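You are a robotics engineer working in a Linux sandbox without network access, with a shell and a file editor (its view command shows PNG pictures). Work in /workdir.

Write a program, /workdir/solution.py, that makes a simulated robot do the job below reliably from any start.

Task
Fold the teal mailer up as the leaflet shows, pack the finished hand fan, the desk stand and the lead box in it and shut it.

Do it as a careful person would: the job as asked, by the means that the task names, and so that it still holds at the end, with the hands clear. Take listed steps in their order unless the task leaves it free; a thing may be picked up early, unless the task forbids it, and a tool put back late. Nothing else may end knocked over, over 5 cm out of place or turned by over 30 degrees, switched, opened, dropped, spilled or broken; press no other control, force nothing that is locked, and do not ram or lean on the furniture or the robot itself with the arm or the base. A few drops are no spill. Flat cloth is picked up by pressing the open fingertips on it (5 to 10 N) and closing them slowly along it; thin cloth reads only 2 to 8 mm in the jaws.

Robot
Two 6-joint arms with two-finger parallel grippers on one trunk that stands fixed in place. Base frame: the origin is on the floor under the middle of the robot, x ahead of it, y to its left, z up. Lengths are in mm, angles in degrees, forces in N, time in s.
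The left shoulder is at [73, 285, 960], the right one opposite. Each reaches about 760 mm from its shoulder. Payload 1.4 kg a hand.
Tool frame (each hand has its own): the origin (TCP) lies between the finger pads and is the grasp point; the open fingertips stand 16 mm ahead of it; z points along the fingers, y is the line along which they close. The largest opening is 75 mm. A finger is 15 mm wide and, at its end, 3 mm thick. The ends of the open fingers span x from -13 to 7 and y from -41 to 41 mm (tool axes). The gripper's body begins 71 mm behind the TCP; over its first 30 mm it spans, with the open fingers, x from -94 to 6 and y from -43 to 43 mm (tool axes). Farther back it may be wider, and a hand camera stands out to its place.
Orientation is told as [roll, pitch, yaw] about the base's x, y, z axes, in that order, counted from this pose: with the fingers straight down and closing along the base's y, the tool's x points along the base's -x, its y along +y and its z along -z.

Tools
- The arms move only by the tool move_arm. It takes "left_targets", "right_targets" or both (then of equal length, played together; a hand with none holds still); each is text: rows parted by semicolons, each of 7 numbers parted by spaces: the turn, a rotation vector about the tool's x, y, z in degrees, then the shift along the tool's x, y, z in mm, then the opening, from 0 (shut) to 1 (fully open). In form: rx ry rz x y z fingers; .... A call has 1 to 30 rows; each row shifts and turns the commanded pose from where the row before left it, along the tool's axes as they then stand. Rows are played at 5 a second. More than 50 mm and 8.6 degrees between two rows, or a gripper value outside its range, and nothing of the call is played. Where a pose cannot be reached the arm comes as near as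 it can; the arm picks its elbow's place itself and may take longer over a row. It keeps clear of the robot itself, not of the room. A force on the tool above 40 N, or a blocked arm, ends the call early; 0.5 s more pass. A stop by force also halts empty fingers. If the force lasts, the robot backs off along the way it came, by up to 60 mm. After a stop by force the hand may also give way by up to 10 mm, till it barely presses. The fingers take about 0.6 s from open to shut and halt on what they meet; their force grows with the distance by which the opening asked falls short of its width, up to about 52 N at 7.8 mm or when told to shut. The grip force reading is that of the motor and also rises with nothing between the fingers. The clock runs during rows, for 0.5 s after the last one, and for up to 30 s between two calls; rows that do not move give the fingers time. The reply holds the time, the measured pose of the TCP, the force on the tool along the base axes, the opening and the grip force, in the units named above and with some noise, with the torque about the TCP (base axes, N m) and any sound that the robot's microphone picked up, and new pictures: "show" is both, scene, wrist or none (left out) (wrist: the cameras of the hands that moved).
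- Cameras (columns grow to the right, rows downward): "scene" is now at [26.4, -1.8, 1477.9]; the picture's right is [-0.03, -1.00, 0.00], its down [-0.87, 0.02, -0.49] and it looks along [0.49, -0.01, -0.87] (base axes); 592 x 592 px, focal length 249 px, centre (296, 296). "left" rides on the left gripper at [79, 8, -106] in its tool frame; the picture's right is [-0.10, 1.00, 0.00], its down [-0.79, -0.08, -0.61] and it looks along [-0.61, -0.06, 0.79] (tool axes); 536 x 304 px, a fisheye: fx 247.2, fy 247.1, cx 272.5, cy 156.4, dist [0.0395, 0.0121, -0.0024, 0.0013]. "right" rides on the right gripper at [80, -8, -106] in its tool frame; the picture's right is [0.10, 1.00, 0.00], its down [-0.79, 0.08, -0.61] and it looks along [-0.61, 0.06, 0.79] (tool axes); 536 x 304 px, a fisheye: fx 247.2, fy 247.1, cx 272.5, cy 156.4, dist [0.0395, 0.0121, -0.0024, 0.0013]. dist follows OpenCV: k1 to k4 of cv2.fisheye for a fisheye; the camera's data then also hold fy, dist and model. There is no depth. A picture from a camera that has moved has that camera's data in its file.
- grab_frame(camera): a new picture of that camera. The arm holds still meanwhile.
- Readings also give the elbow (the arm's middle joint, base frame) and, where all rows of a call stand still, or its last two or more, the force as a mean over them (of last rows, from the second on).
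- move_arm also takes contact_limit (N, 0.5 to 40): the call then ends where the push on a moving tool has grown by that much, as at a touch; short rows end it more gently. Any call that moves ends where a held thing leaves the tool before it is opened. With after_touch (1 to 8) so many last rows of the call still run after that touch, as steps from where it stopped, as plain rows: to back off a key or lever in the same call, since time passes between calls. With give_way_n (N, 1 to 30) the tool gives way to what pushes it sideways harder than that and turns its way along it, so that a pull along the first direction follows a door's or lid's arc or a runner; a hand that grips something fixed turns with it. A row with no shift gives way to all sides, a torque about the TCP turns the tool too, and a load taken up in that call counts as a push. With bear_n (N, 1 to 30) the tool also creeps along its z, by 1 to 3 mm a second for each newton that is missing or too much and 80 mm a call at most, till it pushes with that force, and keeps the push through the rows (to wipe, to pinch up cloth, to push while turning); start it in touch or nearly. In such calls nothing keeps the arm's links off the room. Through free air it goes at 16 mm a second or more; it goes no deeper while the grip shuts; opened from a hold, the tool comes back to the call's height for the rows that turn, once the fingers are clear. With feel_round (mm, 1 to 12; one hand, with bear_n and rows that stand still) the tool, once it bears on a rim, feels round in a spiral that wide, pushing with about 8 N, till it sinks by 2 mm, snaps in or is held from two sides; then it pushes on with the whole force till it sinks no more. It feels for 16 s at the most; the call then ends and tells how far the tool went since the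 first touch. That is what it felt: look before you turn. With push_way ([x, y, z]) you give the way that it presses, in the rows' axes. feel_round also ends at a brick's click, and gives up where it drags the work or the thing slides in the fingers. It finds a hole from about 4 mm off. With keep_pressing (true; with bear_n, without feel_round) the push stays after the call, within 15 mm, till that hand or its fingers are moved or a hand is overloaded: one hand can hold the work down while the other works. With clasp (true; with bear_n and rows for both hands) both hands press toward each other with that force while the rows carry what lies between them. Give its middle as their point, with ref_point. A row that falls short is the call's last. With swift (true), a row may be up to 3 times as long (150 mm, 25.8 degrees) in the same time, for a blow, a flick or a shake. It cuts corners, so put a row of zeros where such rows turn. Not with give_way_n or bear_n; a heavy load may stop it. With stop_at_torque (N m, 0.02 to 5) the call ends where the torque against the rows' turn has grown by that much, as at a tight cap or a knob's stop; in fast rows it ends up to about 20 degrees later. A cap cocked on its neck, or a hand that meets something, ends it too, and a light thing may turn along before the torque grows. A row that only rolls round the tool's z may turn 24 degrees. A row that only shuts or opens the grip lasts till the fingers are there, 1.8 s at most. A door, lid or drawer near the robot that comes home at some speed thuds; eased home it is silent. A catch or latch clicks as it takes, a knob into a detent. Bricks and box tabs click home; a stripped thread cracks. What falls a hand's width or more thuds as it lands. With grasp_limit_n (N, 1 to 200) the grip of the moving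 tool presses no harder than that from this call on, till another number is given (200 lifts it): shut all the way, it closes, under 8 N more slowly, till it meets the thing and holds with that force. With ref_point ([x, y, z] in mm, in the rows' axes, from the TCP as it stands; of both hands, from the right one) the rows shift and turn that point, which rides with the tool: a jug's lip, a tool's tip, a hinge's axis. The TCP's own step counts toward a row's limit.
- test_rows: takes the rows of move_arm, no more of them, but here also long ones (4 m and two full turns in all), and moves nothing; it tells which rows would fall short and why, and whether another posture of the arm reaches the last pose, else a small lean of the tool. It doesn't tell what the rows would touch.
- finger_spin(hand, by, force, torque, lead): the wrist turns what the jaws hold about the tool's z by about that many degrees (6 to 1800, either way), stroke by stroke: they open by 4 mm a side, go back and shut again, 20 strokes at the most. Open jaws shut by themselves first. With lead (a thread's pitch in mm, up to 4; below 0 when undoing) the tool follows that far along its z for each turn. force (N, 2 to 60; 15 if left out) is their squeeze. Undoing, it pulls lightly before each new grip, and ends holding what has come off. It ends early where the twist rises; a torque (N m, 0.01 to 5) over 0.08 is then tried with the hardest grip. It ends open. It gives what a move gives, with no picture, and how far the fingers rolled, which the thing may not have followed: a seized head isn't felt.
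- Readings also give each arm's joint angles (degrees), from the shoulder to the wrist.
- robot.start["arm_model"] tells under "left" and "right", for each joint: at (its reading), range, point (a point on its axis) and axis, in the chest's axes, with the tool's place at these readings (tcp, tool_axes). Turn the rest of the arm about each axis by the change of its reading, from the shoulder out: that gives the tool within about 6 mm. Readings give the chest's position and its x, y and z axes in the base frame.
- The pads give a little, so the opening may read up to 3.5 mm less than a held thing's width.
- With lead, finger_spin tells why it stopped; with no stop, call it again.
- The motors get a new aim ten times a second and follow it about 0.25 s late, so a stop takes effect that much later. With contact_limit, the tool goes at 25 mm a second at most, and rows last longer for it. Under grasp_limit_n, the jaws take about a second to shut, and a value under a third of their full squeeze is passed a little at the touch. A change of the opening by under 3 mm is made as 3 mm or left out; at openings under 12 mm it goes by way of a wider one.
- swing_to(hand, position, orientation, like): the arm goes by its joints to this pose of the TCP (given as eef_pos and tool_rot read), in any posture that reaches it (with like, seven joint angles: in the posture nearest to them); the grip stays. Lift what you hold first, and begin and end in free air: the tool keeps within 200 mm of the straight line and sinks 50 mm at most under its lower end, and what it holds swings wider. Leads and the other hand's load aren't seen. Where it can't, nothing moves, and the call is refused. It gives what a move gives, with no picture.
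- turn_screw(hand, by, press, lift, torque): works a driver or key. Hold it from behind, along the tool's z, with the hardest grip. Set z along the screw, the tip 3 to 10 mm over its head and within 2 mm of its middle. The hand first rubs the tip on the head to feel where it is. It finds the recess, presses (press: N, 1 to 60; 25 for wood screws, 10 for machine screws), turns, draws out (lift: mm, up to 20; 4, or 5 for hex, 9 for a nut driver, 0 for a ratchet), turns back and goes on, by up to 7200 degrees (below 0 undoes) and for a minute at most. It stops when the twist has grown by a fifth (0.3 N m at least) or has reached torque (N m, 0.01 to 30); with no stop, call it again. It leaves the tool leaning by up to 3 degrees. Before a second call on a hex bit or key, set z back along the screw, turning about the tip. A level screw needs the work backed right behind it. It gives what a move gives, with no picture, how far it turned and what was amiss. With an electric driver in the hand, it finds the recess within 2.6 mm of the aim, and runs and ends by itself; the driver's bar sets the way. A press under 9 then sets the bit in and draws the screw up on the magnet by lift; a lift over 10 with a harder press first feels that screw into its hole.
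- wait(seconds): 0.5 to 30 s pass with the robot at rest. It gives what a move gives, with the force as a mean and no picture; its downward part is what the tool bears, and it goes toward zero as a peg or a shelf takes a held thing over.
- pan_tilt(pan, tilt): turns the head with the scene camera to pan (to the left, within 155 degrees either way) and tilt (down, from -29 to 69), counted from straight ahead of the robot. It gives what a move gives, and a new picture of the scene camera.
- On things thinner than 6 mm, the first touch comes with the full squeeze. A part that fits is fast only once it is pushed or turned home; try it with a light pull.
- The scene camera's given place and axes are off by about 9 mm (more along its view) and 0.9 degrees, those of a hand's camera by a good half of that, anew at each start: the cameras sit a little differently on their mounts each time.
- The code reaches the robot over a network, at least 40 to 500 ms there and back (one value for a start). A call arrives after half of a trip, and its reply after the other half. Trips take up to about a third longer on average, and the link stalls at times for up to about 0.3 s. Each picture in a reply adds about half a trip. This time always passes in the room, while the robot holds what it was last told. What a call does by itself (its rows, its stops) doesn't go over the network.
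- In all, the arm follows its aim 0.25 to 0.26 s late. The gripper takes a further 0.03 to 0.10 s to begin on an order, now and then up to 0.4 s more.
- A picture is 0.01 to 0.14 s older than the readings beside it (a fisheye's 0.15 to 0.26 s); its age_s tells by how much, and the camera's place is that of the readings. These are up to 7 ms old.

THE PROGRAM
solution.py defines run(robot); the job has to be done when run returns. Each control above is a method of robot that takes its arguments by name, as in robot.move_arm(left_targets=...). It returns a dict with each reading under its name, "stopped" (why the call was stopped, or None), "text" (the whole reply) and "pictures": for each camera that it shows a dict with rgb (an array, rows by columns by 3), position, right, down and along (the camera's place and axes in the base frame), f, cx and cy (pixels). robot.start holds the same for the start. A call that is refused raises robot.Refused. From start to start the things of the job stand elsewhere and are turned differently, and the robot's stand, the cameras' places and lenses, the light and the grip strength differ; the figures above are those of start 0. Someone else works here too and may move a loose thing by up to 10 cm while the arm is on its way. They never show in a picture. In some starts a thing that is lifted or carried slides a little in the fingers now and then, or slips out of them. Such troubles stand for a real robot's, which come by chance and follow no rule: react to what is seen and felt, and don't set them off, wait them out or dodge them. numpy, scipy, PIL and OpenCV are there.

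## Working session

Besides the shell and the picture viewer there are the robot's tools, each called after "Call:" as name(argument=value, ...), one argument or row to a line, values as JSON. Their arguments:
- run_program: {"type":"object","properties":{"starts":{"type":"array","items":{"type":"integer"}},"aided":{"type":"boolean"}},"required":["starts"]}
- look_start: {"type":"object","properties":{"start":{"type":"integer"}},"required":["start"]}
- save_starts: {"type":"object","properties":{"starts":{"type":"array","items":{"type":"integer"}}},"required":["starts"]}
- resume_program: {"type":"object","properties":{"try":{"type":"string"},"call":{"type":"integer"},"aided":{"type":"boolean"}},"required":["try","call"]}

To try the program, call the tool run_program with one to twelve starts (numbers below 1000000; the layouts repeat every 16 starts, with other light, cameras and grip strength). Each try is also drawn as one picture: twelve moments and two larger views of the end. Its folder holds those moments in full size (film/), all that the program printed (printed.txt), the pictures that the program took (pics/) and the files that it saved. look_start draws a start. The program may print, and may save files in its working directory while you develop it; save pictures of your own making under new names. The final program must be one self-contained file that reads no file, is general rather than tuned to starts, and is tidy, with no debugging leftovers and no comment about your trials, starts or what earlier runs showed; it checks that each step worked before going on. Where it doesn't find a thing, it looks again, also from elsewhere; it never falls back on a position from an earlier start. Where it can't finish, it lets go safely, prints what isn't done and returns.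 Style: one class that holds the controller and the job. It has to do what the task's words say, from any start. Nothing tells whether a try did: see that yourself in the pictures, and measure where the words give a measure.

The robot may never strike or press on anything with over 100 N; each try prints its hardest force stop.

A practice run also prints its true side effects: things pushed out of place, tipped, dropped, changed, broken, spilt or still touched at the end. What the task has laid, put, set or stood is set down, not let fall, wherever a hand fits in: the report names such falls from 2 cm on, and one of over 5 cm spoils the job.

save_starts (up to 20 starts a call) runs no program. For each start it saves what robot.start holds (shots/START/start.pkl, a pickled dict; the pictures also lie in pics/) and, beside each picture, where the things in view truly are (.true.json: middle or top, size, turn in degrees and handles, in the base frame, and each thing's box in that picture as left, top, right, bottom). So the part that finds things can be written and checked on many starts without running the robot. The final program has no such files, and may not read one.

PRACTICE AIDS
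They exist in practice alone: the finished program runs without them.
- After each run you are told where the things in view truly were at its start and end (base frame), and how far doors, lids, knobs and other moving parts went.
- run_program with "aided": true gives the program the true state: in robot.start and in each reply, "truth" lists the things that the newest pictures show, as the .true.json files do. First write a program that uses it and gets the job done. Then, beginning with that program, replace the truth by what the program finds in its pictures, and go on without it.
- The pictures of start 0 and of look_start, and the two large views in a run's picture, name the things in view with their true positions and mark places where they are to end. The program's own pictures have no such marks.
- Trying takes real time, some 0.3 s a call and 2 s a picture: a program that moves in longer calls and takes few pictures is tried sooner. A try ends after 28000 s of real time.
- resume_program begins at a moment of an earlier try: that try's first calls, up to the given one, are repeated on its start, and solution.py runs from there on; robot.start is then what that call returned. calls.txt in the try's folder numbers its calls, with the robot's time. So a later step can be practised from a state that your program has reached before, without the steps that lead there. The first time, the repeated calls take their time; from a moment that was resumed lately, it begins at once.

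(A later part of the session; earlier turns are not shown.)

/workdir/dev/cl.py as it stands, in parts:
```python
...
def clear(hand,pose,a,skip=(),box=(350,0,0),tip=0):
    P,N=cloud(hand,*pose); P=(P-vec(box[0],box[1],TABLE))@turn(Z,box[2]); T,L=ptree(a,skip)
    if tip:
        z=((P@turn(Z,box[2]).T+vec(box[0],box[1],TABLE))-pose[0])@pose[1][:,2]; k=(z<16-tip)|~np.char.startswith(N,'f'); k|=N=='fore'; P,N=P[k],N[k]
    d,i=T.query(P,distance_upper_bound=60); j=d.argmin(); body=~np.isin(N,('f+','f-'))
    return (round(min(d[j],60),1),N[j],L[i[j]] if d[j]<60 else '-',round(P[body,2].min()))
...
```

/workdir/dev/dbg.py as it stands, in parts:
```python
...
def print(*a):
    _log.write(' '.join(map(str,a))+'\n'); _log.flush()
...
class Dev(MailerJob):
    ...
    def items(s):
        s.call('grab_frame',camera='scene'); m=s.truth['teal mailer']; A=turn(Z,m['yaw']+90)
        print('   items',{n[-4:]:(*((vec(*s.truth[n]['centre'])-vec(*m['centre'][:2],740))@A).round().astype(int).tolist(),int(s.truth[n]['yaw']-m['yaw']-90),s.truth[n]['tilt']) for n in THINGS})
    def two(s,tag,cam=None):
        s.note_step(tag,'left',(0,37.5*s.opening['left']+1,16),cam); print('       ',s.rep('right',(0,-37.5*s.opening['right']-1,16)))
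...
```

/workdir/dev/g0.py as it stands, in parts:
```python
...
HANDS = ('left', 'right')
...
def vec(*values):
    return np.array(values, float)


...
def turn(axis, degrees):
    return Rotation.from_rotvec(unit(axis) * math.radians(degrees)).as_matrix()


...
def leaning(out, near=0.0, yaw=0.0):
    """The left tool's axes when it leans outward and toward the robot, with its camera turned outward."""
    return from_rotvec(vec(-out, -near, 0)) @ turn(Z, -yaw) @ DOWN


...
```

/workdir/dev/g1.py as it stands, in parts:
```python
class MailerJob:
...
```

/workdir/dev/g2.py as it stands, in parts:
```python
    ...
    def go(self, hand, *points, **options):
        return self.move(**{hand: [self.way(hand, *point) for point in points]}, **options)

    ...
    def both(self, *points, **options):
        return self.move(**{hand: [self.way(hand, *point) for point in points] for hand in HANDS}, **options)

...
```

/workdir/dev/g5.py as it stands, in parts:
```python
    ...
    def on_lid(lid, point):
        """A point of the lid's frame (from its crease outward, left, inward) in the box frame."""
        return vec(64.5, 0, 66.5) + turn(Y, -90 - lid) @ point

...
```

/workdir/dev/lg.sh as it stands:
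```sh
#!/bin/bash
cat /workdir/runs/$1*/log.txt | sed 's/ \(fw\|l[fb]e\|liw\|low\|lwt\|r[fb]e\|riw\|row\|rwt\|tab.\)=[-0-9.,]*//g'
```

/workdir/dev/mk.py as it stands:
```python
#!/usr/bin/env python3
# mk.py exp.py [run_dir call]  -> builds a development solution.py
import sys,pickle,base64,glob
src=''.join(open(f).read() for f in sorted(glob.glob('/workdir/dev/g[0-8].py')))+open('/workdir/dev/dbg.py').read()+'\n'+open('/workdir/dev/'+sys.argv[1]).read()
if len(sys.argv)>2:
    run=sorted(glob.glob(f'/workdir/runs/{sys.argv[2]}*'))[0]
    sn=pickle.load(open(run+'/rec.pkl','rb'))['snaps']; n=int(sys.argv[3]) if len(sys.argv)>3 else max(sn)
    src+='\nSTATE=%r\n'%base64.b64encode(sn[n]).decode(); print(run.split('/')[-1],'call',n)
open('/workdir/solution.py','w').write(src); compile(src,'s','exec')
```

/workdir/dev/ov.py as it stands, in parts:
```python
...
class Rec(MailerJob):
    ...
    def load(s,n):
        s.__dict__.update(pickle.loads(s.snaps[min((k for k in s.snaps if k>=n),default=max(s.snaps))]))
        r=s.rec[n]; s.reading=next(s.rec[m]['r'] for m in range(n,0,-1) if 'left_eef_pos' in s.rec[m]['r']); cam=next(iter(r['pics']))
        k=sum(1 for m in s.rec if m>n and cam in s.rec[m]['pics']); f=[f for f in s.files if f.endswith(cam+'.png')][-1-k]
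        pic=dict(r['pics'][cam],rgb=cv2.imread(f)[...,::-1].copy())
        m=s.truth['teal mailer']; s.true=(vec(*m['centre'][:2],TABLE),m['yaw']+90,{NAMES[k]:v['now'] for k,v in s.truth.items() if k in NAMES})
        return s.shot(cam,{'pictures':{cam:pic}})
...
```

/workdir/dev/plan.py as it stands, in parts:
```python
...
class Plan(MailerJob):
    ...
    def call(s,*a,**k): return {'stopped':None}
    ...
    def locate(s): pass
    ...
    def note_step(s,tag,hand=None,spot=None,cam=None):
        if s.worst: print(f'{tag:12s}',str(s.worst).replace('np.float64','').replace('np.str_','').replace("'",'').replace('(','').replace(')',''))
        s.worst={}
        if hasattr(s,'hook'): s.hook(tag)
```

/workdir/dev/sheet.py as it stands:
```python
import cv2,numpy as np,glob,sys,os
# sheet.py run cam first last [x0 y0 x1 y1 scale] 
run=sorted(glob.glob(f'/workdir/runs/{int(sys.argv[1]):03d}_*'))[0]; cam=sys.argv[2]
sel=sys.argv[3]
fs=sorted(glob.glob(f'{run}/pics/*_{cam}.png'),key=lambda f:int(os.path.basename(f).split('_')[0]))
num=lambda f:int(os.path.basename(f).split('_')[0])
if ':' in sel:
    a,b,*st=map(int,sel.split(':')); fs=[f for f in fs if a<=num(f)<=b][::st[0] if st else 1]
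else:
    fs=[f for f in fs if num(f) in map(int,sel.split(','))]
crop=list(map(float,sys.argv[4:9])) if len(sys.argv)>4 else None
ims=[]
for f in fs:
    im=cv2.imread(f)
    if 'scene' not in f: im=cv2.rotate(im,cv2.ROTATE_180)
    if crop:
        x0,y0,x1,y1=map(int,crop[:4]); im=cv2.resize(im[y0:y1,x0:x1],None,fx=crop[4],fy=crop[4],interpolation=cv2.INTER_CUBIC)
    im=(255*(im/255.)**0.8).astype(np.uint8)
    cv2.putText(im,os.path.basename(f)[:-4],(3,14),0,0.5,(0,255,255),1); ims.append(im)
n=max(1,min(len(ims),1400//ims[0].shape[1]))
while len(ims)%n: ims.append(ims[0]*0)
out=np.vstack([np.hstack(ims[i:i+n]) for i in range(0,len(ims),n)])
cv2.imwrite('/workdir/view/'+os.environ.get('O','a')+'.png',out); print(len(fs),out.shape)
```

View /workdir/start0/pics/000_scene.png

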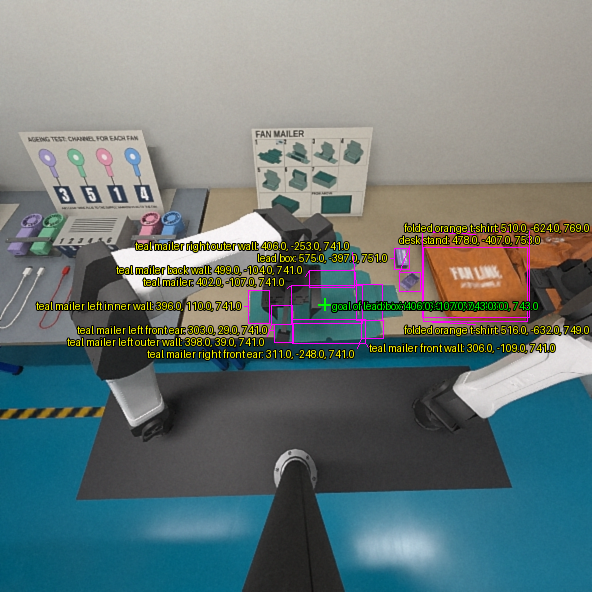

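```bash
cd /workdir && python3 - <<'E'
import json,glob
f=sorted(glob.glob('shots/0/pics/*scene*.true.json'))
d=json.load(open(f[0]))
d=d if isinstance(d,list) else d.get('things',d)
for t in d:
    if 'mailer' in t['name'] and any(k in t['name'] for k in('lid','flap')) or t['name']=='teal mailer': print(t)
E
cat > dev/e21.py <<'E'
def astride(s,lid,wing,width=55,force=0.0,press=0.0,out=0.0,a=15,twist=45,d=33):
    R=turn(X,-a)@turn(Z,-twist)@np.column_stack([X,Z,-Y])
    point=vec(88,101.7,0)+turn(X,wing)@vec(0,d,-1.5)+out*Y
    T=turn(Y,-90-lid)
    return s.on_lid(lid,point),T@R,width/75,T@vec(0,-force,press),(5,width/2+1,16)
MailerJob.astride=astride
def stage(s):
    way=s.astride
    s.both(way(2,65,out=45),step=30); s.two('near')
    s.both(way(2,65,force=1),way(2,80,force=3),way(2,98,force=6,a=18),step=8); s.two('in',1)
    s.both(way(8,98,42,force=6,a=20,press=1),way(20,98,40,force=6,a=22,press=2),step=8); s.two('20')
    s.both(way(32,98,40,force=6,a=25,press=2),way(42,98,40,force=6,a=25,press=2.5),step=8); s.two('42',1)
    s.both(way(58,96,40,force=6,a=25,press=3),step=8); s.two('58',1)
def exp(s):
    way=s.at_wing
    s.call('wait',seconds=3); s.two('held')
    s.both(way(2,60,45,0.6,off=10),way(2,45,35,0.6,off=25,back=45),step=14); s.two('off')
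    s.both(((10,250,200),(45,10,30),0.7),step=30); s.locate(); s.two('up')
    stage(s)
E
cat > dev/t.py <<'E'
exec(open('/workdir/dev/plan.py').read())
exec(open('/workdir/dev/e21.py').read())
S=dict(fw=90,bw=89,low=90,lwt=90,liw=90,row=90,rwt=90,riw=90,lfe=90,lbe=90,rfe=90,rbe=90)
Plan.two=lambda s,t,c=None:s.note_step(t)
for b in ((423,-33,0),(380,0,0)):
    s=Plan(b); s.a.update(S); s.skip=('base','llw','rlw','lid'); s.a['tf']=66
    s.goal={h:s.way(h,(10,250,200),(45,10,30))[:2] for h in HANDS}
    def hook(tag): s.a['lid']={'near':2,'in':20,'20':42,'42':58}.get(tag,0)
    s.hook=hook
    stage(s)
E
python3 dev/t.py
```

```text
{'name': 'teal mailer', 'centre': [402.0, -107.0, 741.0], 'size': [226.0, 128.0, 3.0], 'yaw': -88.0, 'tilt': 0, 'foot_top_z': [740.0, 743.0], 'box': [291, 285, 362, 323]}
near         {arms: 120, -, f+, slack: 5, r, 60, -158, 150, deck: 212, cam, l, box: 60, f+, -, l, 27, 220, 182, low: 129, l}
in           {arms: 120, -, f+, slack: 9, r, 60, -135, 150, deck: 274, f+root, l, box: 25.5, f-, tf, l, 56, 93, 150, low: 129, l}
20           {arms: 120, -, f+, slack: 20, r, 41, -94, 148, deck: 237, f+, l, box: 14.3, f+, tf, r, 24, -94, 141, low: 120, l}
42           {arms: 120, -, f+, slack: 44, l, 9, 92, 131, deck: 166, cam, l, box: 13.6, f+, tf, r, -1, -92, 120, low: 106, l}
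58           {arms: 120, -, f+, slack: 37, r, -13, -94, 100, deck: 100, cam, l, box: 13.9, f+, tf, r, -13, -94, 100, low: 90, l}
near         {arms: 120, -, f+, slack: 19, l, 60, 158, 150, deck: 181, cam, l, box: 60, f+, -, l, 27, 220, 182, low: 129, l}
in           {arms: 120, -, f+, slack: 22, l, 60, 135, 150, deck: 232, f+root, l, box: 25.5, f-, tf, l, 56, 93, 150, low: 129, l}
20           {arms: 120, -, f+, slack: 32, l, 41, 94, 148, deck: 196, f+, l, box: 14.3, f+, tf, r, 24, -94, 141, low: 120, l}
42           {arms: 120, -, f+, slack: 44, l, -1, 92, 120, deck: 132, cam, l, box: 13.6, f+, tf, r, -1, -92, 120, low: 106, l}
58           {arms: 120, -, f+, slack: 27, l, -13, 94, 100, deck: 66, cam, l, box: 13.9, f+, tf, r, -13, -94, 100, low: 90, l}
```

```bash
cd /workdir && python3 dev/mk.py e21.py 066 369
```

```text
066_start0 call 369
```

Call:
resume_program(
  try="066_start0",
  call=369,
  aided=true,
)

```text
start 0: the program ran to its end; ended at 567 s after 20 calls; force stops 0; side effects: fan box lid is still touched; fan box right dust is still touched; fan box left dust is still touched; picture: runs/067_start0/film.png
truly, at the start (base frame, mm): teal mailer middle [402.0, -107.0, 741.0], turned -88.0 degrees; finished hand fan middle [641.0, 224.0, 762.0], turned 95.0 degrees; teal mailer inside top [406.0, -107.0, 743.0], turned -88.0 degrees; desk stand middle [478.0, -407.0, 753.0], turned -51.0 degrees; lead box middle [575.0, -397.0, 751.0], turned 175.0 degrees; teal mailer left front ear middle [303.0, 29.0, 741.0], turned to -0.0 degrees (shut 90.0, open 0.0); teal mailer front wall middle [306.0, -109.0, 741.0], turned to 0.0 degrees (shut 90.0, open 0.0); teal mailer left outer wall middle [398.0, 39.0, 741.0],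 turned to 0.0 degrees (shut 90.0, open 0.0); teal mailer left wall top middle [397.0, 75.0, 741.0], turned to 0.0 degrees (shut 90.0, open 0.0); teal mailer left inner wall middle [396.0, 110.0, 741.0], turned to 0.0 degrees (shut 90.0, open 0.0); teal mailer left back ear middle [493.0, 35.0, 741.0], turned to 0.0 degrees (shut 90.0, open 0.0); folded orange t-shirt middle [510.0, -624.0, 769.0], turned -89.0 degrees; teal mailer right front ear middle [311.0, -248.0, 741.0], turned to -0.0 degrees (shut 90.0, open 0.0); folded orange t-shirt middle [516.0, -632.0, 749.0], turned -91.0 degrees; teal mailer back wall middle [499.0, -104.0, 741.0], turned to -0.0 degrees (shut 90.0, open 0.0); teal mailer right outer wall middle [406.0, -253.0, 741.0], turned to 0.0 degrees (shut 90.0, open 0.0)
truly, at the end (base frame, mm): teal mailer middle [398.0, -32.0, 741.0], turned -86.0 degrees; finished hand fan middle [378.0, -44.0, 765.0], turned -85.0 degrees; desk stand middle [436.0, -3.0, 756.0], turned 94.0 degrees; lead box middle [443.0, -78.0, 754.0], turned -86.0 degrees; teal mailer right lid wing middle [403.0, -123.0, 829.0], turned to 116.4 degrees (shut 90.0, open 0.0); teal mailer left lid wing middle [393.0, 55.0, 832.0], turned to 129.3 degrees (shut 90.0, open 0.0); teal mailer right wall top middle [405.0, -141.0, 807.0], turned to 79.1 degrees (shut 90.0, open 0.0); teal mailer left wall top middle [390.0, 78.0, 807.0], turned to 80.7 degrees (shut 90.0, open 0.0); teal mailer right inner wall middle [405.0, -138.0, 776.0], turned to 100.2 degrees (shut 90.0, open 0.0); teal mailer right outer wall middle [405.0, -145.0, 774.0], turned to 89.7 degrees (shut 90.0, open 0.0); teal mailer right front ear middle [370.0, -144.0, 773.0], turned to 89.9 degrees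 (shut 90.0, open 0.0); teal mailer left inner wall middle [390.0, 75.0, 776.0], turned to 98.6 degrees (shut 90.0, open 0.0); teal mailer lid middle [412.0, -31.0, 846.0], turned to 49.9 degrees (shut 90.0, open 0.0); teal mailer left outer wall middle [390.0, 82.0, 774.0], turned to 89.6 degrees (shut 90.0, open 0.0); teal mailer left front ear middle [355.0, 76.0, 773.0], turned to 89.6 degrees (shut 90.0, open 0.0); teal mailer tuck flap middle [338.0, -36.0, 871.0], turned to 66.1 degrees (shut 90.0, open 0.0)
truly, parts that move: teal mailer left front ear turns from 90 (shut) to 0 (open) degrees: -0 at the start, -0 to 89.6 on the way, 89.6 at the end; teal mailer front wall turns from 90 (shut) to 0 (open) degrees: 0 at the start, 0 to 0 on the way, 0 at the end; teal mailer left outer wall turns from 90 (shut) to 0 (open) degrees: 0 at the start, 0 to 89.7 on the way, 89.6 at the end; teal mailer left wall top turns from 90 (shut) to 0 (open) degrees: 0 at the start, 0 to 80.8 on the way, 80.7 at the end; teal mailer left inner wall turns from 90 (shut) to 0 (open) degrees: 0 at the start, 0 to 98.6 on the way, 98.6 at the end; teal mailer left back ear turns from 90 (shut) to 0 (open) degrees: 0 at the start, 0 to 89.6 on the way, 89.6 at the end; teal mailer right front ear turns from 90 (shut) to 0 (open) degrees: -0 at the start, -0 to 89.9 on the way, 89.9 at the end; teal mailer back wall turns from 90 (shut) to 0 (open) degrees: -0 at the start, -0 to -0 on the way, -0 at the end
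```

```bash
cd /workdir && dev/lg.sh 067
```

```text
[371 546s] held: l [  4.4  94.2 133.8] e=[-15.3 -12.4  -6.6] r=4.4 F=[0.4 2.1 1.6] o=26.1 | box 423 -33 741 2 0 lwing=106 rwing=101 tf=66 
        r [ 10.4 -98.4 131.3] e=[-9.4  8.3 -9.1] r=3.0 F=[-0.4 -2.   1.4] o=26.9
[373 548s] off: l [ 25.6 173.8 160. ] e=[-6.8 -4.4 -1.6] r=1.8 F=[-0.3 -0.3 -1.8] o=45.1 | box 425 -33 741 2 0 lwing=59 rwing=56 tf=66 
        r [  38.4 -183.   164.2] e=[ 6.  -4.8  2.6] r=1.9 F=[ 0.1  1.  -2.8] o=44.9
[376 551s] up: l [ 25.  261.3 185.7] e=[-6.  -8.3  0.2] r=3.7 F=[-3.5 -1.3 -0.2] o=52.1 | box 425 -33 741 2 0 lwing=59 rwing=56 tf=66 
        r [  33.  -267.6  187. ] e=[ 2.  -1.9  1.5] r=0.8 F=[-3.4  1.8 -0.2] o=52.9
[378 556s] near: l [ 26.6 160.2 157.2] e=[-6.6 -5.2  7.3] r=3.1 F=[-4.5  0.3 -0.6] o=55.1 | box 425 -33 741 2 0 lwing=59 l=-2 rwing=56 tf=66 
        r [  31.8 -169.5  148.9] e=[-1.4 -4.1 -1. ] r=3.0 F=[-4.4  1.2 -0.4] o=55.9
[381 560s] in: l [ 20.6  84.7 161.8] e=[ -9.1 -17.3  12. ] r=3.5 F=[-4.9  2.1  0.1] o=55.1 | box 425 -33 741 2 0 lwing=115 rwing=109 tf=66 
        r [ 27.6 -93.6 152. ] e=[-2.2  8.4  2.2] r=1.4 F=[-4.9 -1.  -0.4] o=55.9
[383 562s] 20: l [-15.5  84.6 148.4] e=[-21.5 -17.3  13.3] r=6.3 F=[2.4 2.9 0.3] o=39.6 | box 400 -32 741 4 0 lwing=127 l=8 rwing=114 tf=66 
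        r [ -4.9 -90.4 139.4] e=[-10.9  11.4   4.3] r=3.4 F=[ 2.8 -2.3  0.3] o=39.3
[386 564s] 42: l [-42.9  82.  118.1] e=[-27.5 -19.8   9.8] r=7.5 F=[2.8 0.7 0.8] o=39.6 | box 398 -32 741 4 0 lwing=131 l=30 rwing=117 tf=66 
        r [-28.8 -89.9 112.8] e=[-13.5  11.9   4.5] r=4.2 F=[ 1.8 -3.6  1.2] o=39.3
[389 566s] 58: l [-53.9  82.4  88.8] e=[-30.1 -20.6   4.2] r=7.1 F=[ 1.4 -0.3  0.5] o=39.6 | box 398 -32 741 4 0 lwing=129 l=50 rwing=116 tf=66 
        r [-37.3 -89.9  86.6] e=[-13.5  13.    2. ] r=4.1 F=[ 1.4 -2.1  1.9] o=39.4
== MARK end call 389 t 566.4
```

```bash
cd /workdir && ls runs/067_start0/pics | tail -20 | tr '\n' ' ' && python3 dev/sheet.py 67 scene 380:390 200 190 420 360 2 && O=b python3 dev/sheet.py 67 left 380:390 0 0 536 304 0.85
```

```text
443_scene.json 443_scene.png 444_scene.json 444_scene.png 446_scene.json 446_scene.png 448_scene.json 448_scene.png 449_left.json 449_left.png 451_scene.json 451_scene.png 453_scene.json 453_scene.png 454_left.json 454_left.png 456_scene.json 456_scene.png 457_left.json 457_left.png Traceback (most recent call last):
  File "/workdir/dev/sheet.py", line 20, in <module>
    n=max(1,min(len(ims),1400//ims[0].shape[1]))
                               ~~~^^^
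IndexError: list index out of range
```

View /workdir/view/a.png

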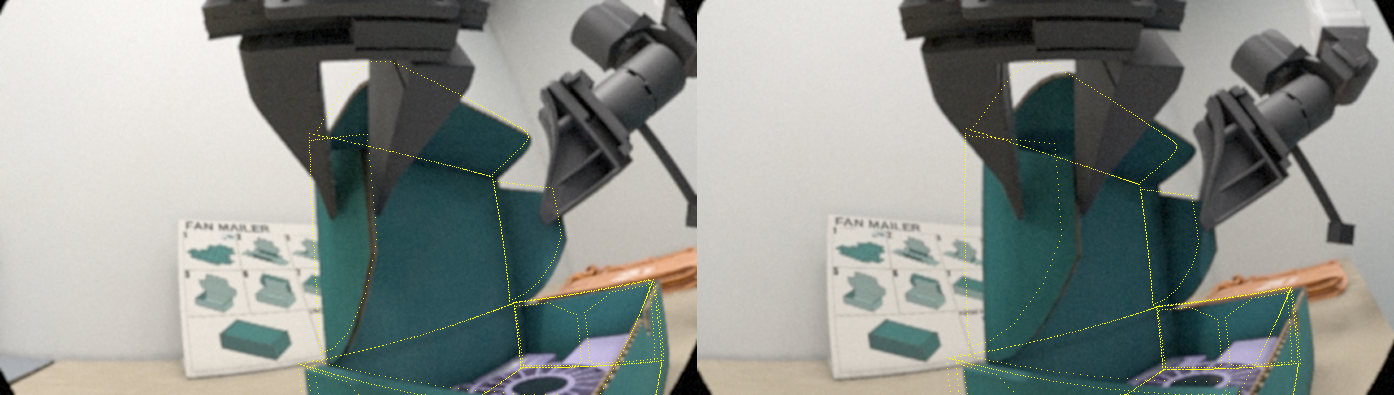

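```bash
cd /workdir && python3 dev/sheet.py 67 scene 448:460 190 190 420 360 1.5 && O=b python3 dev/sheet.py 67 left 448:460 0 0 536 304 0.85 && python3 -c "
import cv2,numpy as np
a=cv2.imread('view/a.png');b=cv2.imread('view/b.png');w=max(a.shape[1],b.shape[1]);p=lambda i:np.pad(i,((0,0),(0,w-i.shape[1]),(0,0)));cv2.imwrite('view/a.png',np.vstack([p(a),p(b)]))"
```

```text
4 (255, 1380, 3)
3 (258, 1368, 3)
```

View /workdir/view/a.png

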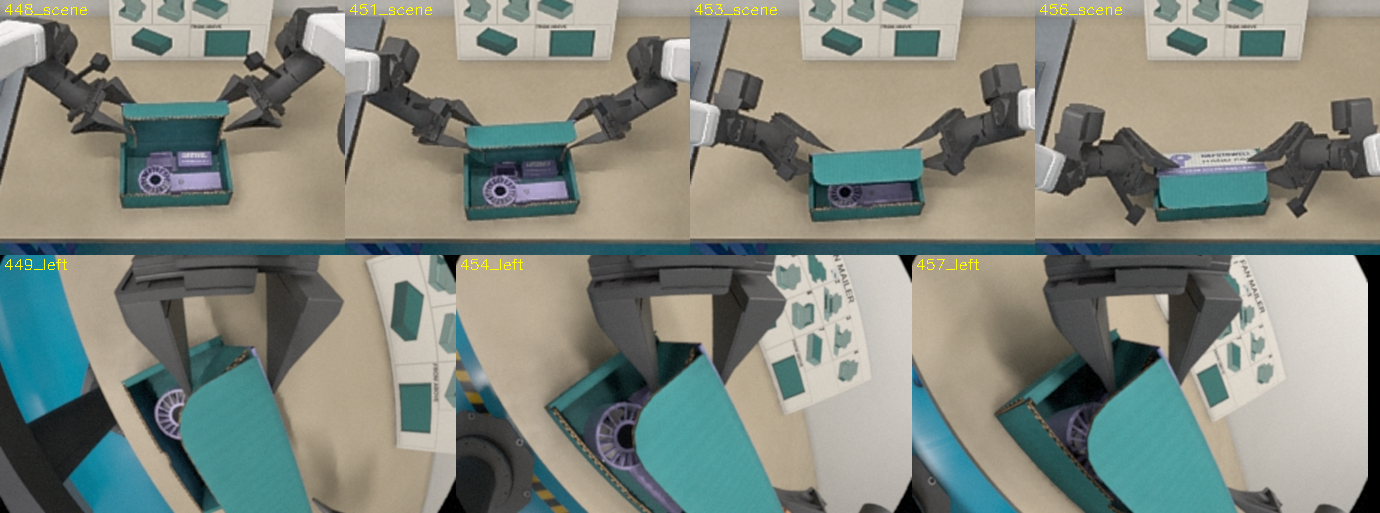

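```bash
cd /workdir
cat > dev/e22.py <<'E'
exec(open('/workdir/dev/e21.py').read()) if 0 else None
def astride(s,lid,wing,width=55,force=0.0,press=0.0,out=0.0,a=15,twist=45,d=33):
    R=turn(X,-a)@turn(Z,-twist)@np.column_stack([X,Z,-Y])
    point=vec(88,101.7,0)+turn(X,wing)@vec(0,d,-1.5)+out*Y
    T=turn(Y,-90-lid)
    return s.on_lid(lid,point),T@R,width/75,T@vec(0,-force,press),(5,width/2+1,16)
MailerJob.astride=astride
def on_flap(s,lid,along,width,force=0.0,press=0.0,near=10,y=25):
    "rear fingertip on the lid"
    R=leaning(5,near,90); T=turn(Y,-90-lid)
    return s.on_lid(lid,vec(along,y,-1.5)),R,width/75,T@vec(-force,0,press),(0,width/2+1,16)
MailerJob.on_flap=on_flap
BL=(48,-8,40); BY=25
def stage(s):
    way=s.astride
    s.go('right',way(50,100,52,a=25),way(50,70,55,out=35,a=25),((50,200,170),BL),step=14); s.two('r off')
    P=s.on_lid(50,vec(15,BY,-1.5)); n=vec(0.5,0,0.87)
    s.go('right',(P+50*n,BL,0),step=30); s.go('right',(P+15*n,BL),step=12); s.go('right',(P,BL,0,-10*n),step=4); s.note_step('B','right')
    s.go('left',way(50,100,52,a=25),way(50,70,55,out=35,a=25),((-10,170,210),(20,10,80),0.8),step=14); s.two('l off')
    way=s.on_flap
    s.go('left',way(20,112,58),step=30); s.go('left',way(40,112,58),way(52,112,58,press=1),step=10); s.note_step('A','left',cam=1)
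    s.go('left',way(52,95,55,4,1),step=8); s.note_step('95','left')
    s.go('left',way(52,82,50,8,1),step=8); s.note_step('82','left',cam=1)
def exp(s):
    s.locate(); stage(s)
E
cat > dev/t.py <<'E'
exec(open('/workdir/dev/plan.py').read())
exec(open('/workdir/dev/e22.py').read())
S=dict(fw=90,bw=89,low=90,lwt=90,liw=90,row=90,rwt=90,riw=90,lfe=90,lbe=90,rfe=90,rbe=90)
Plan.two=lambda s,t,c=None:s.note_step(t)
print(leaning(5,10,90).round(2))
for BL,BY in (((48,-8,40),25),((55,-10,20),35),((55,-15,30),35)):
    s=Plan((398,-32,0)); s.a.update(S); s.skip=('base',); s.a.update(tf=66,lid=50,llw=90,rlw=90)
    s.goal={h:s.way(h,*s.astride(50,100,40,a=25))[:2] for h in HANDS}
    stage(s)
    print([clear(h,s.poses[-1][1][h],s.a,s.skip,s.box,tip=20) for h in HANDS])
E
python3 dev/t.py
```

```text
[[ 0.   1.   0.2]
 [ 1.   0.  -0.1]
 [-0.1  0.2 -1. ]]
r off        {arms: 120, -, f+, slack: -1, r, 50, -200, 170, deck: 118, cam, r, box: 0.4, f-, rlw, r, -4, -89, 115, low: 97, r}
B            {arms: 115, f-, f+, slack: 6, r, 55, -165, 160, deck: 207, cam, r, box: 0.6, f+, lid, r, 53, -25, 77, low: 99, r}
l off        {arms: 119, f-, f+, slack: 33, l, -10, 170, 210, deck: 118, cam, l, box: 0.4, f+, llw, l, -4, 89, 115, low: 97, l}
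A            {arms: 41, m5, fore, slack: 23, l, -1, 24, 167, deck: 115, f-root, l, box: 0.6, f+, lid, l, -52, 24, 131, low: 165, l}
95           {arms: 48, f+root, plate, slack: 36, l, -37, 24, 121, deck: 126, f-root, l, box: 0.3, f-, tf, l, -37, 24, 121, low: 155, l}
82           {arms: 35, f+root, plate, slack: 36, l, -24, 24, 113, deck: 135, f-root, l, box: 0.2, f-, tf, l, -24, 24, 113, low: 148, l}
[(np.float64(0.2), np.str_('f-'), np.str_('tf'), 148), (np.float64(5.1), np.str_('f-'), np.str_('lid'), 99)]
r off        {arms: 120, -, f+, slack: -10, r, 50, -200, 170, deck: 118, cam, r, box: 0.4, f-, rlw, r, -4, -89, 115, low: 97, r}
B            {arms: 120, -, f+, slack: -2, r, 55, -167, 160, deck: 196, cam, r, box: 0.4, f-, lid, r, 53, -35, 77, low: 85, r}
l off        {arms: 120, -, f+, slack: 33, l, -10, 170, 210, deck: 118, cam, l, box: 0.4, f+, llw, l, -4, 89, 115, low: 97, l}
A            {arms: 68, m5, fore, slack: 23, l, -1, 24, 167, deck: 115, f-root, l, box: 0.6, f+, lid, l, -52, 24, 131, low: 165, l}
95           {arms: 64, f+root, plate, slack: 36, l, -37, 24, 121, deck: 126, f-root, l, box: 0.3, f-, tf, l, -37, 24, 121, low: 155, l}
82           {arms: 51, f+root, plate, slack: 36, l, -24, 24, 113, deck: 135, f-root, l, box: 0.2, f-, tf, l, -24, 24, 113, low: 148, l}
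[(np.float64(0.2), np.str_('f-'), np.str_('tf'), 148), (np.float64(0.9), np.str_('f-'), np.str_('lid'), 85)]
r off        {arms: 120, -, f+, slack: -21, r, 50, -200, 170, deck: 118, cam, r, box: 0.4, f-, rlw, r, -4, -89, 115, low: 97, r}
B            {arms: 120, -, f+, slack: -14, r, 55, -167, 160, deck: 211, cam, r, box: 0.6, f-, lid, r, 53, -35, 77, low: 84, r}
l off        {arms: 120, -, f+, slack: 33, l, -10, 170, 210, deck: 118, cam, l, box: 0.4, f+, llw, l, -4, 89, 115, low: 97, l}
A            {arms: 64, m5, fore, slack: 23, l, -1, 24, 167, deck: 115, f-root, l, box: 0.6, f+, lid, l, -52, 24, 131, low: 165, l}
95           {arms: 67, f+root, plate, slack: 36, l, -37, 24, 121, deck: 126, f-root, l, box: 0.3, f-, tf, l, -37, 24, 121, low: 155, l}
82           {arms: 54, f+root, plate, slack: 36, l, -24, 24, 113, deck: 135, f-root, l, box: 0.2, f-, tf, l, -24, 24, 113, low: 148, l}
[(np.float64(0.2), np.str_('f-'), np.str_('tf'), 148), (np.float64(2.4), np.str_('f-'), np.str_('lid'), 84)]
```

```bash
cd /workdir && sed -i 's/^BL=(48,-8,40); BY=25/BL=(48,-6,30); BY=30/; s/((50,200,170),BL)/((50,190,130),BL)/' dev/e22.py && cat >> dev/e22.py <<'E'
    way=s.on_flap
    s.go('left',way(52,80,42,7,2),step=8); s.note_step('sq','left')
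    s.go('left',way(62,80,42,7,3),step=8); s.note_step('62','left',cam=1)
    s.go('left',way(72,82,42,6,3),step=8); s.note_step('72','left',cam=1)
E
python3 dev/mk.py e22.py 067 389
```

```text
067_start0 call 389
```

Call:
resume_program(
  try="067_start0",
  call=389,
  aided=true,
)

```text
start 0: the program ran to its end; ended at 599 s after 27 calls; force stops 0; side effects: fan box back is still touched; fan box lid is still touched; fan box flap is still touched; picture: runs/068_start0/film.png
truly, at the start (base frame, mm): teal mailer middle [402.0, -107.0, 741.0], turned -88.0 degrees; finished hand fan middle [641.0, 224.0, 762.0], turned 95.0 degrees; teal mailer inside top [406.0, -107.0, 743.0], turned -88.0 degrees; desk stand middle [478.0, -407.0, 753.0], turned -51.0 degrees; lead box middle [575.0, -397.0, 751.0], turned 175.0 degrees; teal mailer left front ear middle [303.0, 29.0, 741.0], turned to -0.0 degrees (shut 90.0, open 0.0); teal mailer front wall middle [306.0, -109.0, 741.0], turned to 0.0 degrees (shut 90.0, open 0.0); teal mailer left outer wall middle [398.0, 39.0, 741.0], turned to 0.0 degrees (shut 90.0, open 0.0); teal mailer left wall top middle [397.0, 75.0, 741.0], turned to 0.0 degrees (shut 90.0, open 0.0); teal mailer left inner wall middle [396.0, 110.0, 741.0], turned to 0.0 degrees (shut 90.0, open 0.0); teal mailer left back ear middle [493.0, 35.0, 741.0], turned to 0.0 degrees (shut 90.0, open 0.0); folded orange t-shirt middle [510.0, -624.0, 769.0], turned -89.0 degrees; teal mailer right front ear middle [311.0, -248.0, 741.0], turned to -0.0 degrees (shut 90.0, open 0.0); folded orange t-shirt middle [516.0, -632.0, 749.0], turned -91.0 degrees; teal mailer back wall middle [499.0, -104.0, 741.0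], turned to -0.0 degrees (shut 90.0, open 0.0); teal mailer right outer wall middle [406.0, -253.0, 741.0], turned to 0.0 degrees (shut 90.0, open 0.0)
truly, at the end (base frame, mm): teal mailer middle [370.0, -51.0, 741.0], turned -93.0 degrees; finished hand fan middle [350.0, -58.0, 765.0], turned -92.0 degrees; teal mailer inside top [374.0, -51.0, 743.0], turned -93.0 degrees; lead box middle [410.0, -102.0, 754.0], turned -93.0 degrees; teal mailer back wall middle [433.0, -54.0, 774.0], turned to 91.1 degrees (shut 90.0, open 0.0); teal mailer lid middle [391.0, -52.0, 853.0], turned to 40.3 degrees (shut 90.0, open 0.0); teal mailer tuck flap middle [356.0, -50.0, 871.0], turned to 150.1 degrees (shut 90.0, open 0.0); teal mailer left lid wing middle [378.0, 52.0, 838.0], turned to 87.5 degrees (shut 90.0, open 0.0); teal mailer left wall top middle [375.0, 59.0, 807.0], turned to 80.6 degrees (shut 90.0, open 0.0); teal mailer left inner wall middle [375.0, 55.0, 776.0], turned to 98.6 degrees (shut 90.0, open 0.0); teal mailer left outer wall middle [376.0, 62.0, 774.0], turned to 89.6 degrees (shut 90.0, open 0.0); teal mailer right lid wing middle [367.0, -154.0, 838.0], turned to 87.6 degrees (shut 90.0, open 0.0); teal mailer right inner wall middle [364.0, -157.0, 776.0], turned to 100.2 degrees (shut 90.0, open 0.0); teal mailer right wall top middle [364.0, -161.0, 807.0], turned to 79.1 degrees (shut 90.0, open 0.0); teal mailer right outer wall middle [364.0, -165.0, 774.0], turned to 89.7 degrees (shut 90.0, open 0.0); teal mailer front wall middle [306.0, -48.0, 774.0], turned to 89.6 degrees (shut 90.0, open 0.0)
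truly, parts that move: teal mailer left front ear turns from 90 (shut) to 0 (open) degrees: -0 at the start, -0 to 89.6 on the way, 89.6 at the end; teal mailer front wall turns from 90 (shut) to 0 (open) degrees: 0 at the start, 0 to 89.6 on the way, 89.6 at the end; teal mailer left outer wall turns from 90 (shut) to 0 (open) degrees: 0 at the start, 0 to 89.7 on the way, 89.6 at the end; teal mailer left wall top turns from 90 (shut) to 0 (open) degrees: 0 at the start, 0 to 80.8 on the way, 80.6 at the end; teal mailer left inner wall turns from 90 (shut) to 0 (open) degrees: 0 at the start, 0 to 98.6 on the way, 98.6 at the end; teal mailer left back ear turns from 90 (shut) to 0 (open) degrees: 0 at the start, 0 to 0 on the way, 0 at the end; teal mailer right front ear turns from 90 (shut) to 0 (open) degrees: -0 at the start, -0 to 89.9 on the way, 89.6 at the end; teal mailer back wall turns from 90 (shut) to 0 (open) degrees: -0 at the start, -0 to 91.2 on the way, 91.1 at the end
```

```bash
cd /workdir && dev/lg.sh 068
```

```text
[392 572s] r off: l [-17.8  80.5  92.7] e=[-24.5 -21.    8.2] r=6.8 F=[1.5 0.4 1.1] o=39.6 | box 398 -32 741 4 0 bw=91 lwing=131 l=46 rwing=88 tf=66 
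        r [  67.4 -207.7  111.7] e=[ 4.2 -1.8  1.3] r=1.6 F=[-4.8  1.5 -0.4] o=55.4
[396 578s] B: r [ 44.3 -39.4  57.5] e=[ -9.6  -9.4 -19.8] r=4.7 F=[2.8 0.1 0.5] o=0.0 | box 377 -35 741 -4 0 bw=91 lwing=129 l=40 rwing=88 tf=66 
[399 585s] l off: l [ 10.1 174.7 208.4] e=[-10.1  -1.2  -4.9] r=2.3 F=[ 1.8 -1.  -0.1] o=59.7 | box 367 -34 741 -1 0 bw=91 lwing=84 l=25 rwing=84 tf=66 
        r [ 37.3 -39.2  54.9] e=[-17.1  -8.7 -21.7] r=6.1 F=[ 1.1 -0.5  1.1] o=0.0
[403 590s] A: l [-59.2  35.  130.6] e=[-6.8 10.2 -0.8] r=2.0 F=[ 1.7 -1.7  2.3] o=56.8 | box 368 -51 741 -1 0 bw=91 lwing=88 l=47 rwing=88 tf=83 
[405 592s] 95: l [-43.3  32.6 118.8] e=[-5.8  7.8 -2.4] r=2.1 F=[-3.8  3.7  2.8] o=54.0 | box 368 -51 741 -1 0 bw=91 lwing=88 l=47 rwing=88 tf=110 
[408 594s] 82: l [-21.5  30.8 108.9] e=[ 3.3  6.  -4.8] r=1.0 F=[-5.2  1.7  5.5] o=50.3 | box 370 -51 741 -3 0 bw=91 lwing=88 l=43 rwing=88 tf=136 
[410 596s] sq: l [-14.2  29.6 109.9] e=[ 5.1  4.8 -3.2] r=1.6 F=[-5.   2.7  3.3] o=40.7 | box 370 -51 741 -3 0 bw=91 lwing=87 l=40 rwing=88 tf=147 
[413 597s] 62: l [-14.1  29.1 107.8] e=[12.9  4.3  6.2] r=2.8 F=[ 0.  -1.8  5.4] o=40.8 | box 370 -51 741 -3 0 bw=91 lwing=88 l=40 rwing=88 tf=148 
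[416 599s] 72: l [-13.1  28.  103.6] e=[21.6  3.1 14.1] r=5.3 F=[ 1.1 -1.9  5.8] o=40.8 | box 370 -51 741 -3 0 bw=91 lwing=88 l=40 rwing=88 tf=150 
== MARK end call 416 t 598.8
```

```bash
cd /workdir
python3 - <<'E'
s=open('/workdir/dev/e22.py').read()
s=s[s.index('def astride'):s.index('BL=')]
s+='''
def exp(s):
    s.locate(); way=s.astride
    s.both(way(56,110,40,force=2,a=25,press=2),way(66,110,40,force=2,a=25,press=2.5),step=8); s.call('wait',seconds=3); s.two('66')
    s.both(way(50,100,52,a=25),way(42,70,55,out=35,a=25),step=14); s.two('off')
    s.both(((-10,230,190),(20,10,80),0.8),step=30); s.locate(); s.two('away')
    way=s.on_flap
    s.go('left',way(20,112,58,near=-5,y=0),step=30); s.go('left',way(30,112,58,near=0,y=0),way(42,112,58,press=1,near=3,y=0),step=10); s.note_step('A','left',cam=1)
    s.go('left',way(42,97,52,2.5,1,near=3,y=0),step=8); s.note_step('97','left')
    s.go('left',way(50,92,42,2,1.5,near=10,y=0),step=8); s.note_step('sq','left')
    s.go('left',way(62,92,42,2,2,near=18,y=0),step=8); s.note_step('62','left',cam=1)
    s.go('left',way(72,92,42,2,2,near=24,y=0),step=8); s.note_step('72','left',cam=1)
'''
open('/workdir/dev/e22.py','w').write(s)
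E
python3 dev/mk.py e22.py 067 389
```

```text
067_start0 call 389
```

Call:
resume_program(
  try="067_start0",
  call=389,
  aided=true,
)

```text
start 0: the program ran to its end; ended at 593 s after 23 calls; force stops 0; side effects: fan box lid is still touched; fan box flap is still touched; picture: runs/069_start0/film.png
truly, at the start (base frame, mm): teal mailer middle [402.0, -107.0, 741.0], turned -88.0 degrees; finished hand fan middle [641.0, 224.0, 762.0], turned 95.0 degrees; teal mailer inside top [406.0, -107.0, 743.0], turned -88.0 degrees; desk stand middle [478.0, -407.0, 753.0], turned -51.0 degrees; lead box middle [575.0, -397.0, 751.0], turned 175.0 degrees; teal mailer left front ear middle [303.0, 29.0, 741.0], turned to -0.0 degrees (shut 90.0, open 0.0); teal mailer front wall middle [306.0, -109.0, 741.0], turned to 0.0 degrees (shut 90.0, open 0.0); teal mailer left outer wall middle [398.0, 39.0, 741.0], turned to 0.0 degrees (shut 90.0, open 0.0); teal mailer left wall top middle [397.0, 75.0, 741.0], turned to 0.0 degrees (shut 90.0, open 0.0); teal mailer left inner wall middle [396.0, 110.0, 741.0], turned to 0.0 degrees (shut 90.0, open 0.0); teal mailer left back ear middle [493.0, 35.0, 741.0], turned to 0.0 degrees (shut 90.0, open 0.0); folded orange t-shirt middle [510.0, -624.0, 769.0], turned -89.0 degrees; teal mailer right front ear middle [311.0, -248.0, 741.0], turned to -0.0 degrees (shut 90.0, open 0.0); folded orange t-shirt middle [516.0, -632.0, 749.0], turned -91.0 degrees; teal mailer back wall middle [499.0, -104.0, 741.0], turned to -0.0 degrees (shut 90.0, open 0.0); teal mailer right outer wall middle [406.0, -253.0, 741.0], turned to 0.0 degrees (shut 90.0, open 0.0)
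truly, at the end (base frame, mm): teal mailer middle [395.0, -28.0, 741.0], turned -86.0 degrees; teal mailer tuck flap middle [324.0, -33.0, 808.0], turned to 76.2 degrees (shut 90.0, open 0.0); teal mailer lid middle [397.0, -28.0, 821.0], turned to 76.0 degrees (shut 90.0, open 0.0); teal mailer front wall middle [331.0, -33.0, 774.0], turned to 89.6 degrees (shut 90.0, open 0.0); teal mailer left lid wing middle [384.0, 74.0, 797.0], turned to 88.8 degrees (shut 90.0, open 0.0); teal mailer right lid wing middle [398.0, -131.0, 797.0], turned to 88.8 degrees (shut 90.0, open 0.0); teal mailer left wall top middle [387.0, 82.0, 807.0], turned to 80.7 degrees (shut 90.0, open 0.0); teal mailer right wall top middle [403.0, -138.0, 807.0], turned to 79.5 degrees (shut 90.0, open 0.0); teal mailer left front ear middle [352.0, 79.0, 773.0], turned to 89.6 degrees (shut 90.0, open 0.0); teal mailer left inner wall middle [388.0, 78.0, 776.0], turned to 98.6 degrees (shut 90.0, open 0.0); teal mailer back wall middle [459.0, -23.0, 774.0], turned to 91.0 degrees (shut 90.0, open 0.0); teal mailer left outer wall middle [387.0, 85.0, 774.0], turned to 89.6 degrees (shut 90.0, open 0.0); teal mailer right outer wall middle [403.0, -141.0, 774.0], turned to 89.7 degrees (shut 90.0, open 0.0); folded orange t-shirt middle [510.0, -624.0, 769.0], turned -89.0 degrees; folded orange t-shirt middle [516.0, -632.0, 749.0], turned -91.0 degrees
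truly, parts that move: teal mailer left front ear turns from 90 (shut) to 0 (open) degrees: -0 at the start, -0 to 89.6 on the way, 89.6 at the end; teal mailer front wall turns from 90 (shut) to 0 (open) degrees: 0 at the start, 0 to 89.6 on the way, 89.6 at the end; teal mailer left outer wall turns from 90 (shut) to 0 (open) degrees: 0 at the start, 0 to 89.6 on the way, 89.6 at the end; teal mailer left wall top turns from 90 (shut) to 0 (open) degrees: 0 at the start, 0 to 80.7 on the way, 80.7 at the end; teal mailer left inner wall turns from 90 (shut) to 0 (open) degrees: 0 at the start, 0 to 98.6 on the way, 98.6 at the end; teal mailer left back ear turns from 90 (shut) to 0 (open) degrees: 0 at the start, 0 to 0 on the way, 0 at the end; teal mailer right front ear turns from 90 (shut) to 0 (open) degrees: -0 at the start, -0 to 89.9 on the way, 89.7 at the end; teal mailer back wall turns from 90 (shut) to 0 (open) degrees: -0 at the start, -0 to 91 on the way, 91 at the end
```

```bash
cd /workdir && dev/lg.sh 069
```

```text
[393 573s] 66: l [-41.3  88.3  70.2] e=[-16.4  -6.7  -3.3] r=3.3 F=[0.3 1.6 2.8] o=39.6 | box 384 -31 741 2 0 lwing=126 l=62 rwing=112 tf=66 
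        r [-33.2 -92.1  69.1] e=[-8.3  3.  -4.3] r=1.8 F=[-0.6 -1.8  3.1] o=39.3
[395 576s] off: l [-18.1 145.2 112.8] e=[-4.5 -7.4  3. ] r=2.3 F=[-2.7  0.1  0.4] o=54.9 | box 391 -29 741 3 0 lwing=86 l=30 rwing=86 
        r [  -6.4 -155.5  109.9] e=[ 7.2 -2.9  0. ] r=1.8 F=[-3.   0.6  0.3] o=55.2
[398 581s] away: l [ 17.1 227.7 189.7] e=[-5.9 -5.4 -3.7] r=2.4 F=[1.9 0.  1.3] o=59.8 | box 391 -29 741 3 0 lwing=86 rwing=86 tf=66 
        r [  33.7 -240.6  196.1] e=[ 2.4 -1.8  2.7] r=0.9 F=[ 2.1 -0.1  0.9] o=60.3
[402 586s] A: l [-40.9   2.2 148.7] e=[-1.7  2.2 -0.4] r=0.9 F=[ 3.6 -2.7  0.9] o=56.9 | box 390 -28 741 3 0 bw=91 lwing=88 l=44 rwing=88 tf=66 
[404 588s] 97: l [-29.1   0.5 137.1] e=[-2.8  0.5 -1.1] r=0.9 F=[-3.8  3.6  0.9] o=51.9 | box 391 -28 741 4 0 bw=91 lwing=88 l=46 rwing=88 tf=78 
[406 589s] sq: l [-36.    1.5 121.8] e=[-9.4  1.7 -1.2] r=1.6 F=[ 0.5 -1.8  2.4] o=42.2 | box 391 -28 741 4 0 bw=91 lwing=88 l=56 rwing=88 tf=81 
[409 591s] 62: l [-44.8   2.3 101.2] e=[-7.9  2.6 -3. ] r=1.7 F=[-0.1 -3.1  2.4] o=42.2 | box 393 -28 741 4 0 bw=91 lwing=89 l=68 rwing=89 tf=78 
[412 592s] 72: l [-46.1   2.5  84.9] e=[-3.5  2.9 -2.6] r=0.9 F=[-0.3 -2.6  2. ] o=42.1 | box 395 -28 741 4 0 bw=91 lwing=89 l=76 rwing=89 tf=76 
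== MARK end call 412 t 592.5
```

```bash
cd /workdir && python3 - <<'E'
s='''
def on_flap(s,lid,along,width,force=0.0,press=0.0,depth=36):
    R=leaning(5,lid-45,90); T=turn(Y,-90-lid)
    return s.on_lid(lid,vec(along,0,depth)),R,width/75,T@vec(-force,0,press),(0,-width/2-1,16)
MailerJob.on_flap=on_flap
def exp(s):
    way=s.on_flap
    s.go('left',way(20,150,54),step=30); s.go('left',way(30,150,54),way(40,150,54,press=1),step=10); s.note_step('A','left')
    s.go('left',way(42,130,54,2,1),way(44,112,54,4,1),step=8); s.note_step('pushed','left')
    s.go('left',way(52,110,50,3,1.5),step=8); s.note_step('sq','left')
    s.go('left',way(62,110,50,3,2),step=8); s.note_step('62','left',cam=1)
    s.go('left',way(72,112,50,2,2),step=8); s.note_step('72','left',cam=1)
    s.go('left',way(74,125,62,0,2),step=8); s.note_step('loose','left')
    s.go('left',way(66,135,62),way(50,140,62),step=12); s.note_step('off','left')
    s.go('left',((-35,30,150),(15,10,30),0),step=25)
    s.go('left',((-35,0,110),(15,10,30)),((-40,0,68),(15,10,30),0,(0,0,-3)),step=8); s.note_step('pressed 3','left')
    s.go('left',((-40,0,68),(15,10,30),0,(0,0,-9)),step=8); s.call('wait',seconds=5); s.note_step('pressed 9','left')
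    s.go('left',((-40,0,100),(15,10,30)),((-40,200,150),(15,10,30)),step=20); s.note_step('away','left')
    s.call('wait',seconds=10); s.note_step('later','left'); s.items()
'''
open('/workdir/dev/e22.py','w').write(s)
E
python3 dev/mk.py e22.py 069 398
```

```text
069_start0 call 398
```

Call:
resume_program(
  try="069_start0",
  call=398,
  aided=true,
)

```text
start 0: the program ran to its end; ended at 626 s after 28 calls; force stops 0; side effects: none; picture: runs/070_start0/film.png
truly, at the start (base frame, mm): teal mailer middle [402.0, -107.0, 741.0], turned -88.0 degrees; finished hand fan middle [641.0, 224.0, 762.0], turned 95.0 degrees; teal mailer inside top [406.0, -107.0, 743.0], turned -88.0 degrees; desk stand middle [478.0, -407.0, 753.0], turned -51.0 degrees; lead box middle [575.0, -397.0, 751.0], turned 175.0 degrees; teal mailer left front ear middle [303.0, 29.0, 741.0], turned to -0.0 degrees (shut 90.0, open 0.0); teal mailer front wall middle [306.0, -109.0, 741.0], turned to 0.0 degrees (shut 90.0, open 0.0); teal mailer left outer wall middle [398.0, 39.0, 741.0], turned to 0.0 degrees (shut 90.0, open 0.0); teal mailer left wall top middle [397.0, 75.0, 741.0], turned to 0.0 degrees (shut 90.0, open 0.0); teal mailer left inner wall middle [396.0, 110.0, 741.0], turned to 0.0 degrees (shut 90.0, open 0.0); teal mailer left back ear middle [493.0, 35.0, 741.0], turned to 0.0 degrees (shut 90.0, open 0.0); folded orange t-shirt middle [510.0, -624.0, 769.0], turned -89.0 degrees; teal mailer right front ear middle [311.0, -248.0, 741.0], turned to -0.0 degrees (shut 90.0, open 0.0); folded orange t-shirt middle [516.0, -632.0, 749.0], turned -91.0 degrees; teal mailer back wall middle [499.0, -104.0, 741.0], turned to -0.0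 degrees (shut 90.0, open 0.0); teal mailer right outer wall middle [406.0, -253.0, 741.0], turned to 0.0 degrees (shut 90.0, open 0.0)
truly, at the end (base frame, mm): teal mailer middle [414.0, -32.0, 741.0], turned -84.0 degrees; finished hand fan middle [394.0, -45.0, 765.0], turned -83.0 degrees; teal mailer left wall top middle [402.0, 78.0, 807.0], turned to 80.6 degrees (shut 90.0, open 0.0); teal mailer left lid wing middle [398.0, 70.0, 809.0], turned to 88.5 degrees (shut 90.0, open 0.0); teal mailer left front ear middle [368.0, 74.0, 772.0], turned to 89.6 degrees (shut 90.0, open 0.0); teal mailer left outer wall middle [402.0, 81.0, 774.0], turned to 89.7 degrees (shut 90.0, open 0.0); teal mailer left inner wall middle [402.0, 74.0, 776.0], turned to 98.6 degrees (shut 90.0, open 0.0); teal mailer right wall top middle [426.0, -141.0, 807.0], turned to 79.5 degrees (shut 90.0, open 0.0); teal mailer right lid wing middle [420.0, -134.0, 809.0], turned to 88.5 degrees (shut 90.0, open 0.0); teal mailer right outer wall middle [426.0, -145.0, 774.0], turned to 89.7 degrees (shut 90.0, open 0.0); teal mailer tuck flap middle [337.0, -40.0, 840.0], turned to 54.9 degrees (shut 90.0, open 0.0); teal mailer lid middle [419.0, -31.0, 831.0], turned to 65.9 degrees (shut 90.0, open 0.0); teal mailer front wall middle [351.0, -38.0, 774.0], turned to 91.1 degrees (shut 90.0, open 0.0); teal mailer back wall middle [477.0, -25.0, 774.0], turned to 91.2 degrees (shut 90.0, open 0.0); black charging lead middle [429.0, 513.0, 742.0]; folded orange t-shirt middle [510.0, -624.0, 769.0], turned -89.0 degrees
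truly, parts that move: teal mailer left front ear turns from 90 (shut) to 0 (open) degrees: -0 at the start, -0 to 89.6 on the way, 89.6 at the end; teal mailer front wall turns from 90 (shut) to 0 (open) degrees: 0 at the start, 0 to 91.2 on the way, 91.1 at the end; teal mailer left outer wall turns from 90 (shut) to 0 (open) degrees: 0 at the start, 0 to 89.7 on the way, 89.7 at the end; teal mailer left wall top turns from 90 (shut) to 0 (open) degrees: 0 at the start, 0 to 80.7 on the way, 80.6 at the end; teal mailer left inner wall turns from 90 (shut) to 0 (open) degrees: 0 at the start, 0 to 98.6 on the way, 98.6 at the end; teal mailer left back ear turns from 90 (shut) to 0 (open) degrees: 0 at the start, 0 to 0 on the way, 0 at the end; teal mailer right front ear turns from 90 (shut) to 0 (open) degrees: -0 at the start, -0 to 89.9 on the way, 89.6 at the end; teal mailer back wall turns from 90 (shut) to 0 (open) degrees: -0 at the start, -0 to 91.2 on the way, 91.2 at the end
```

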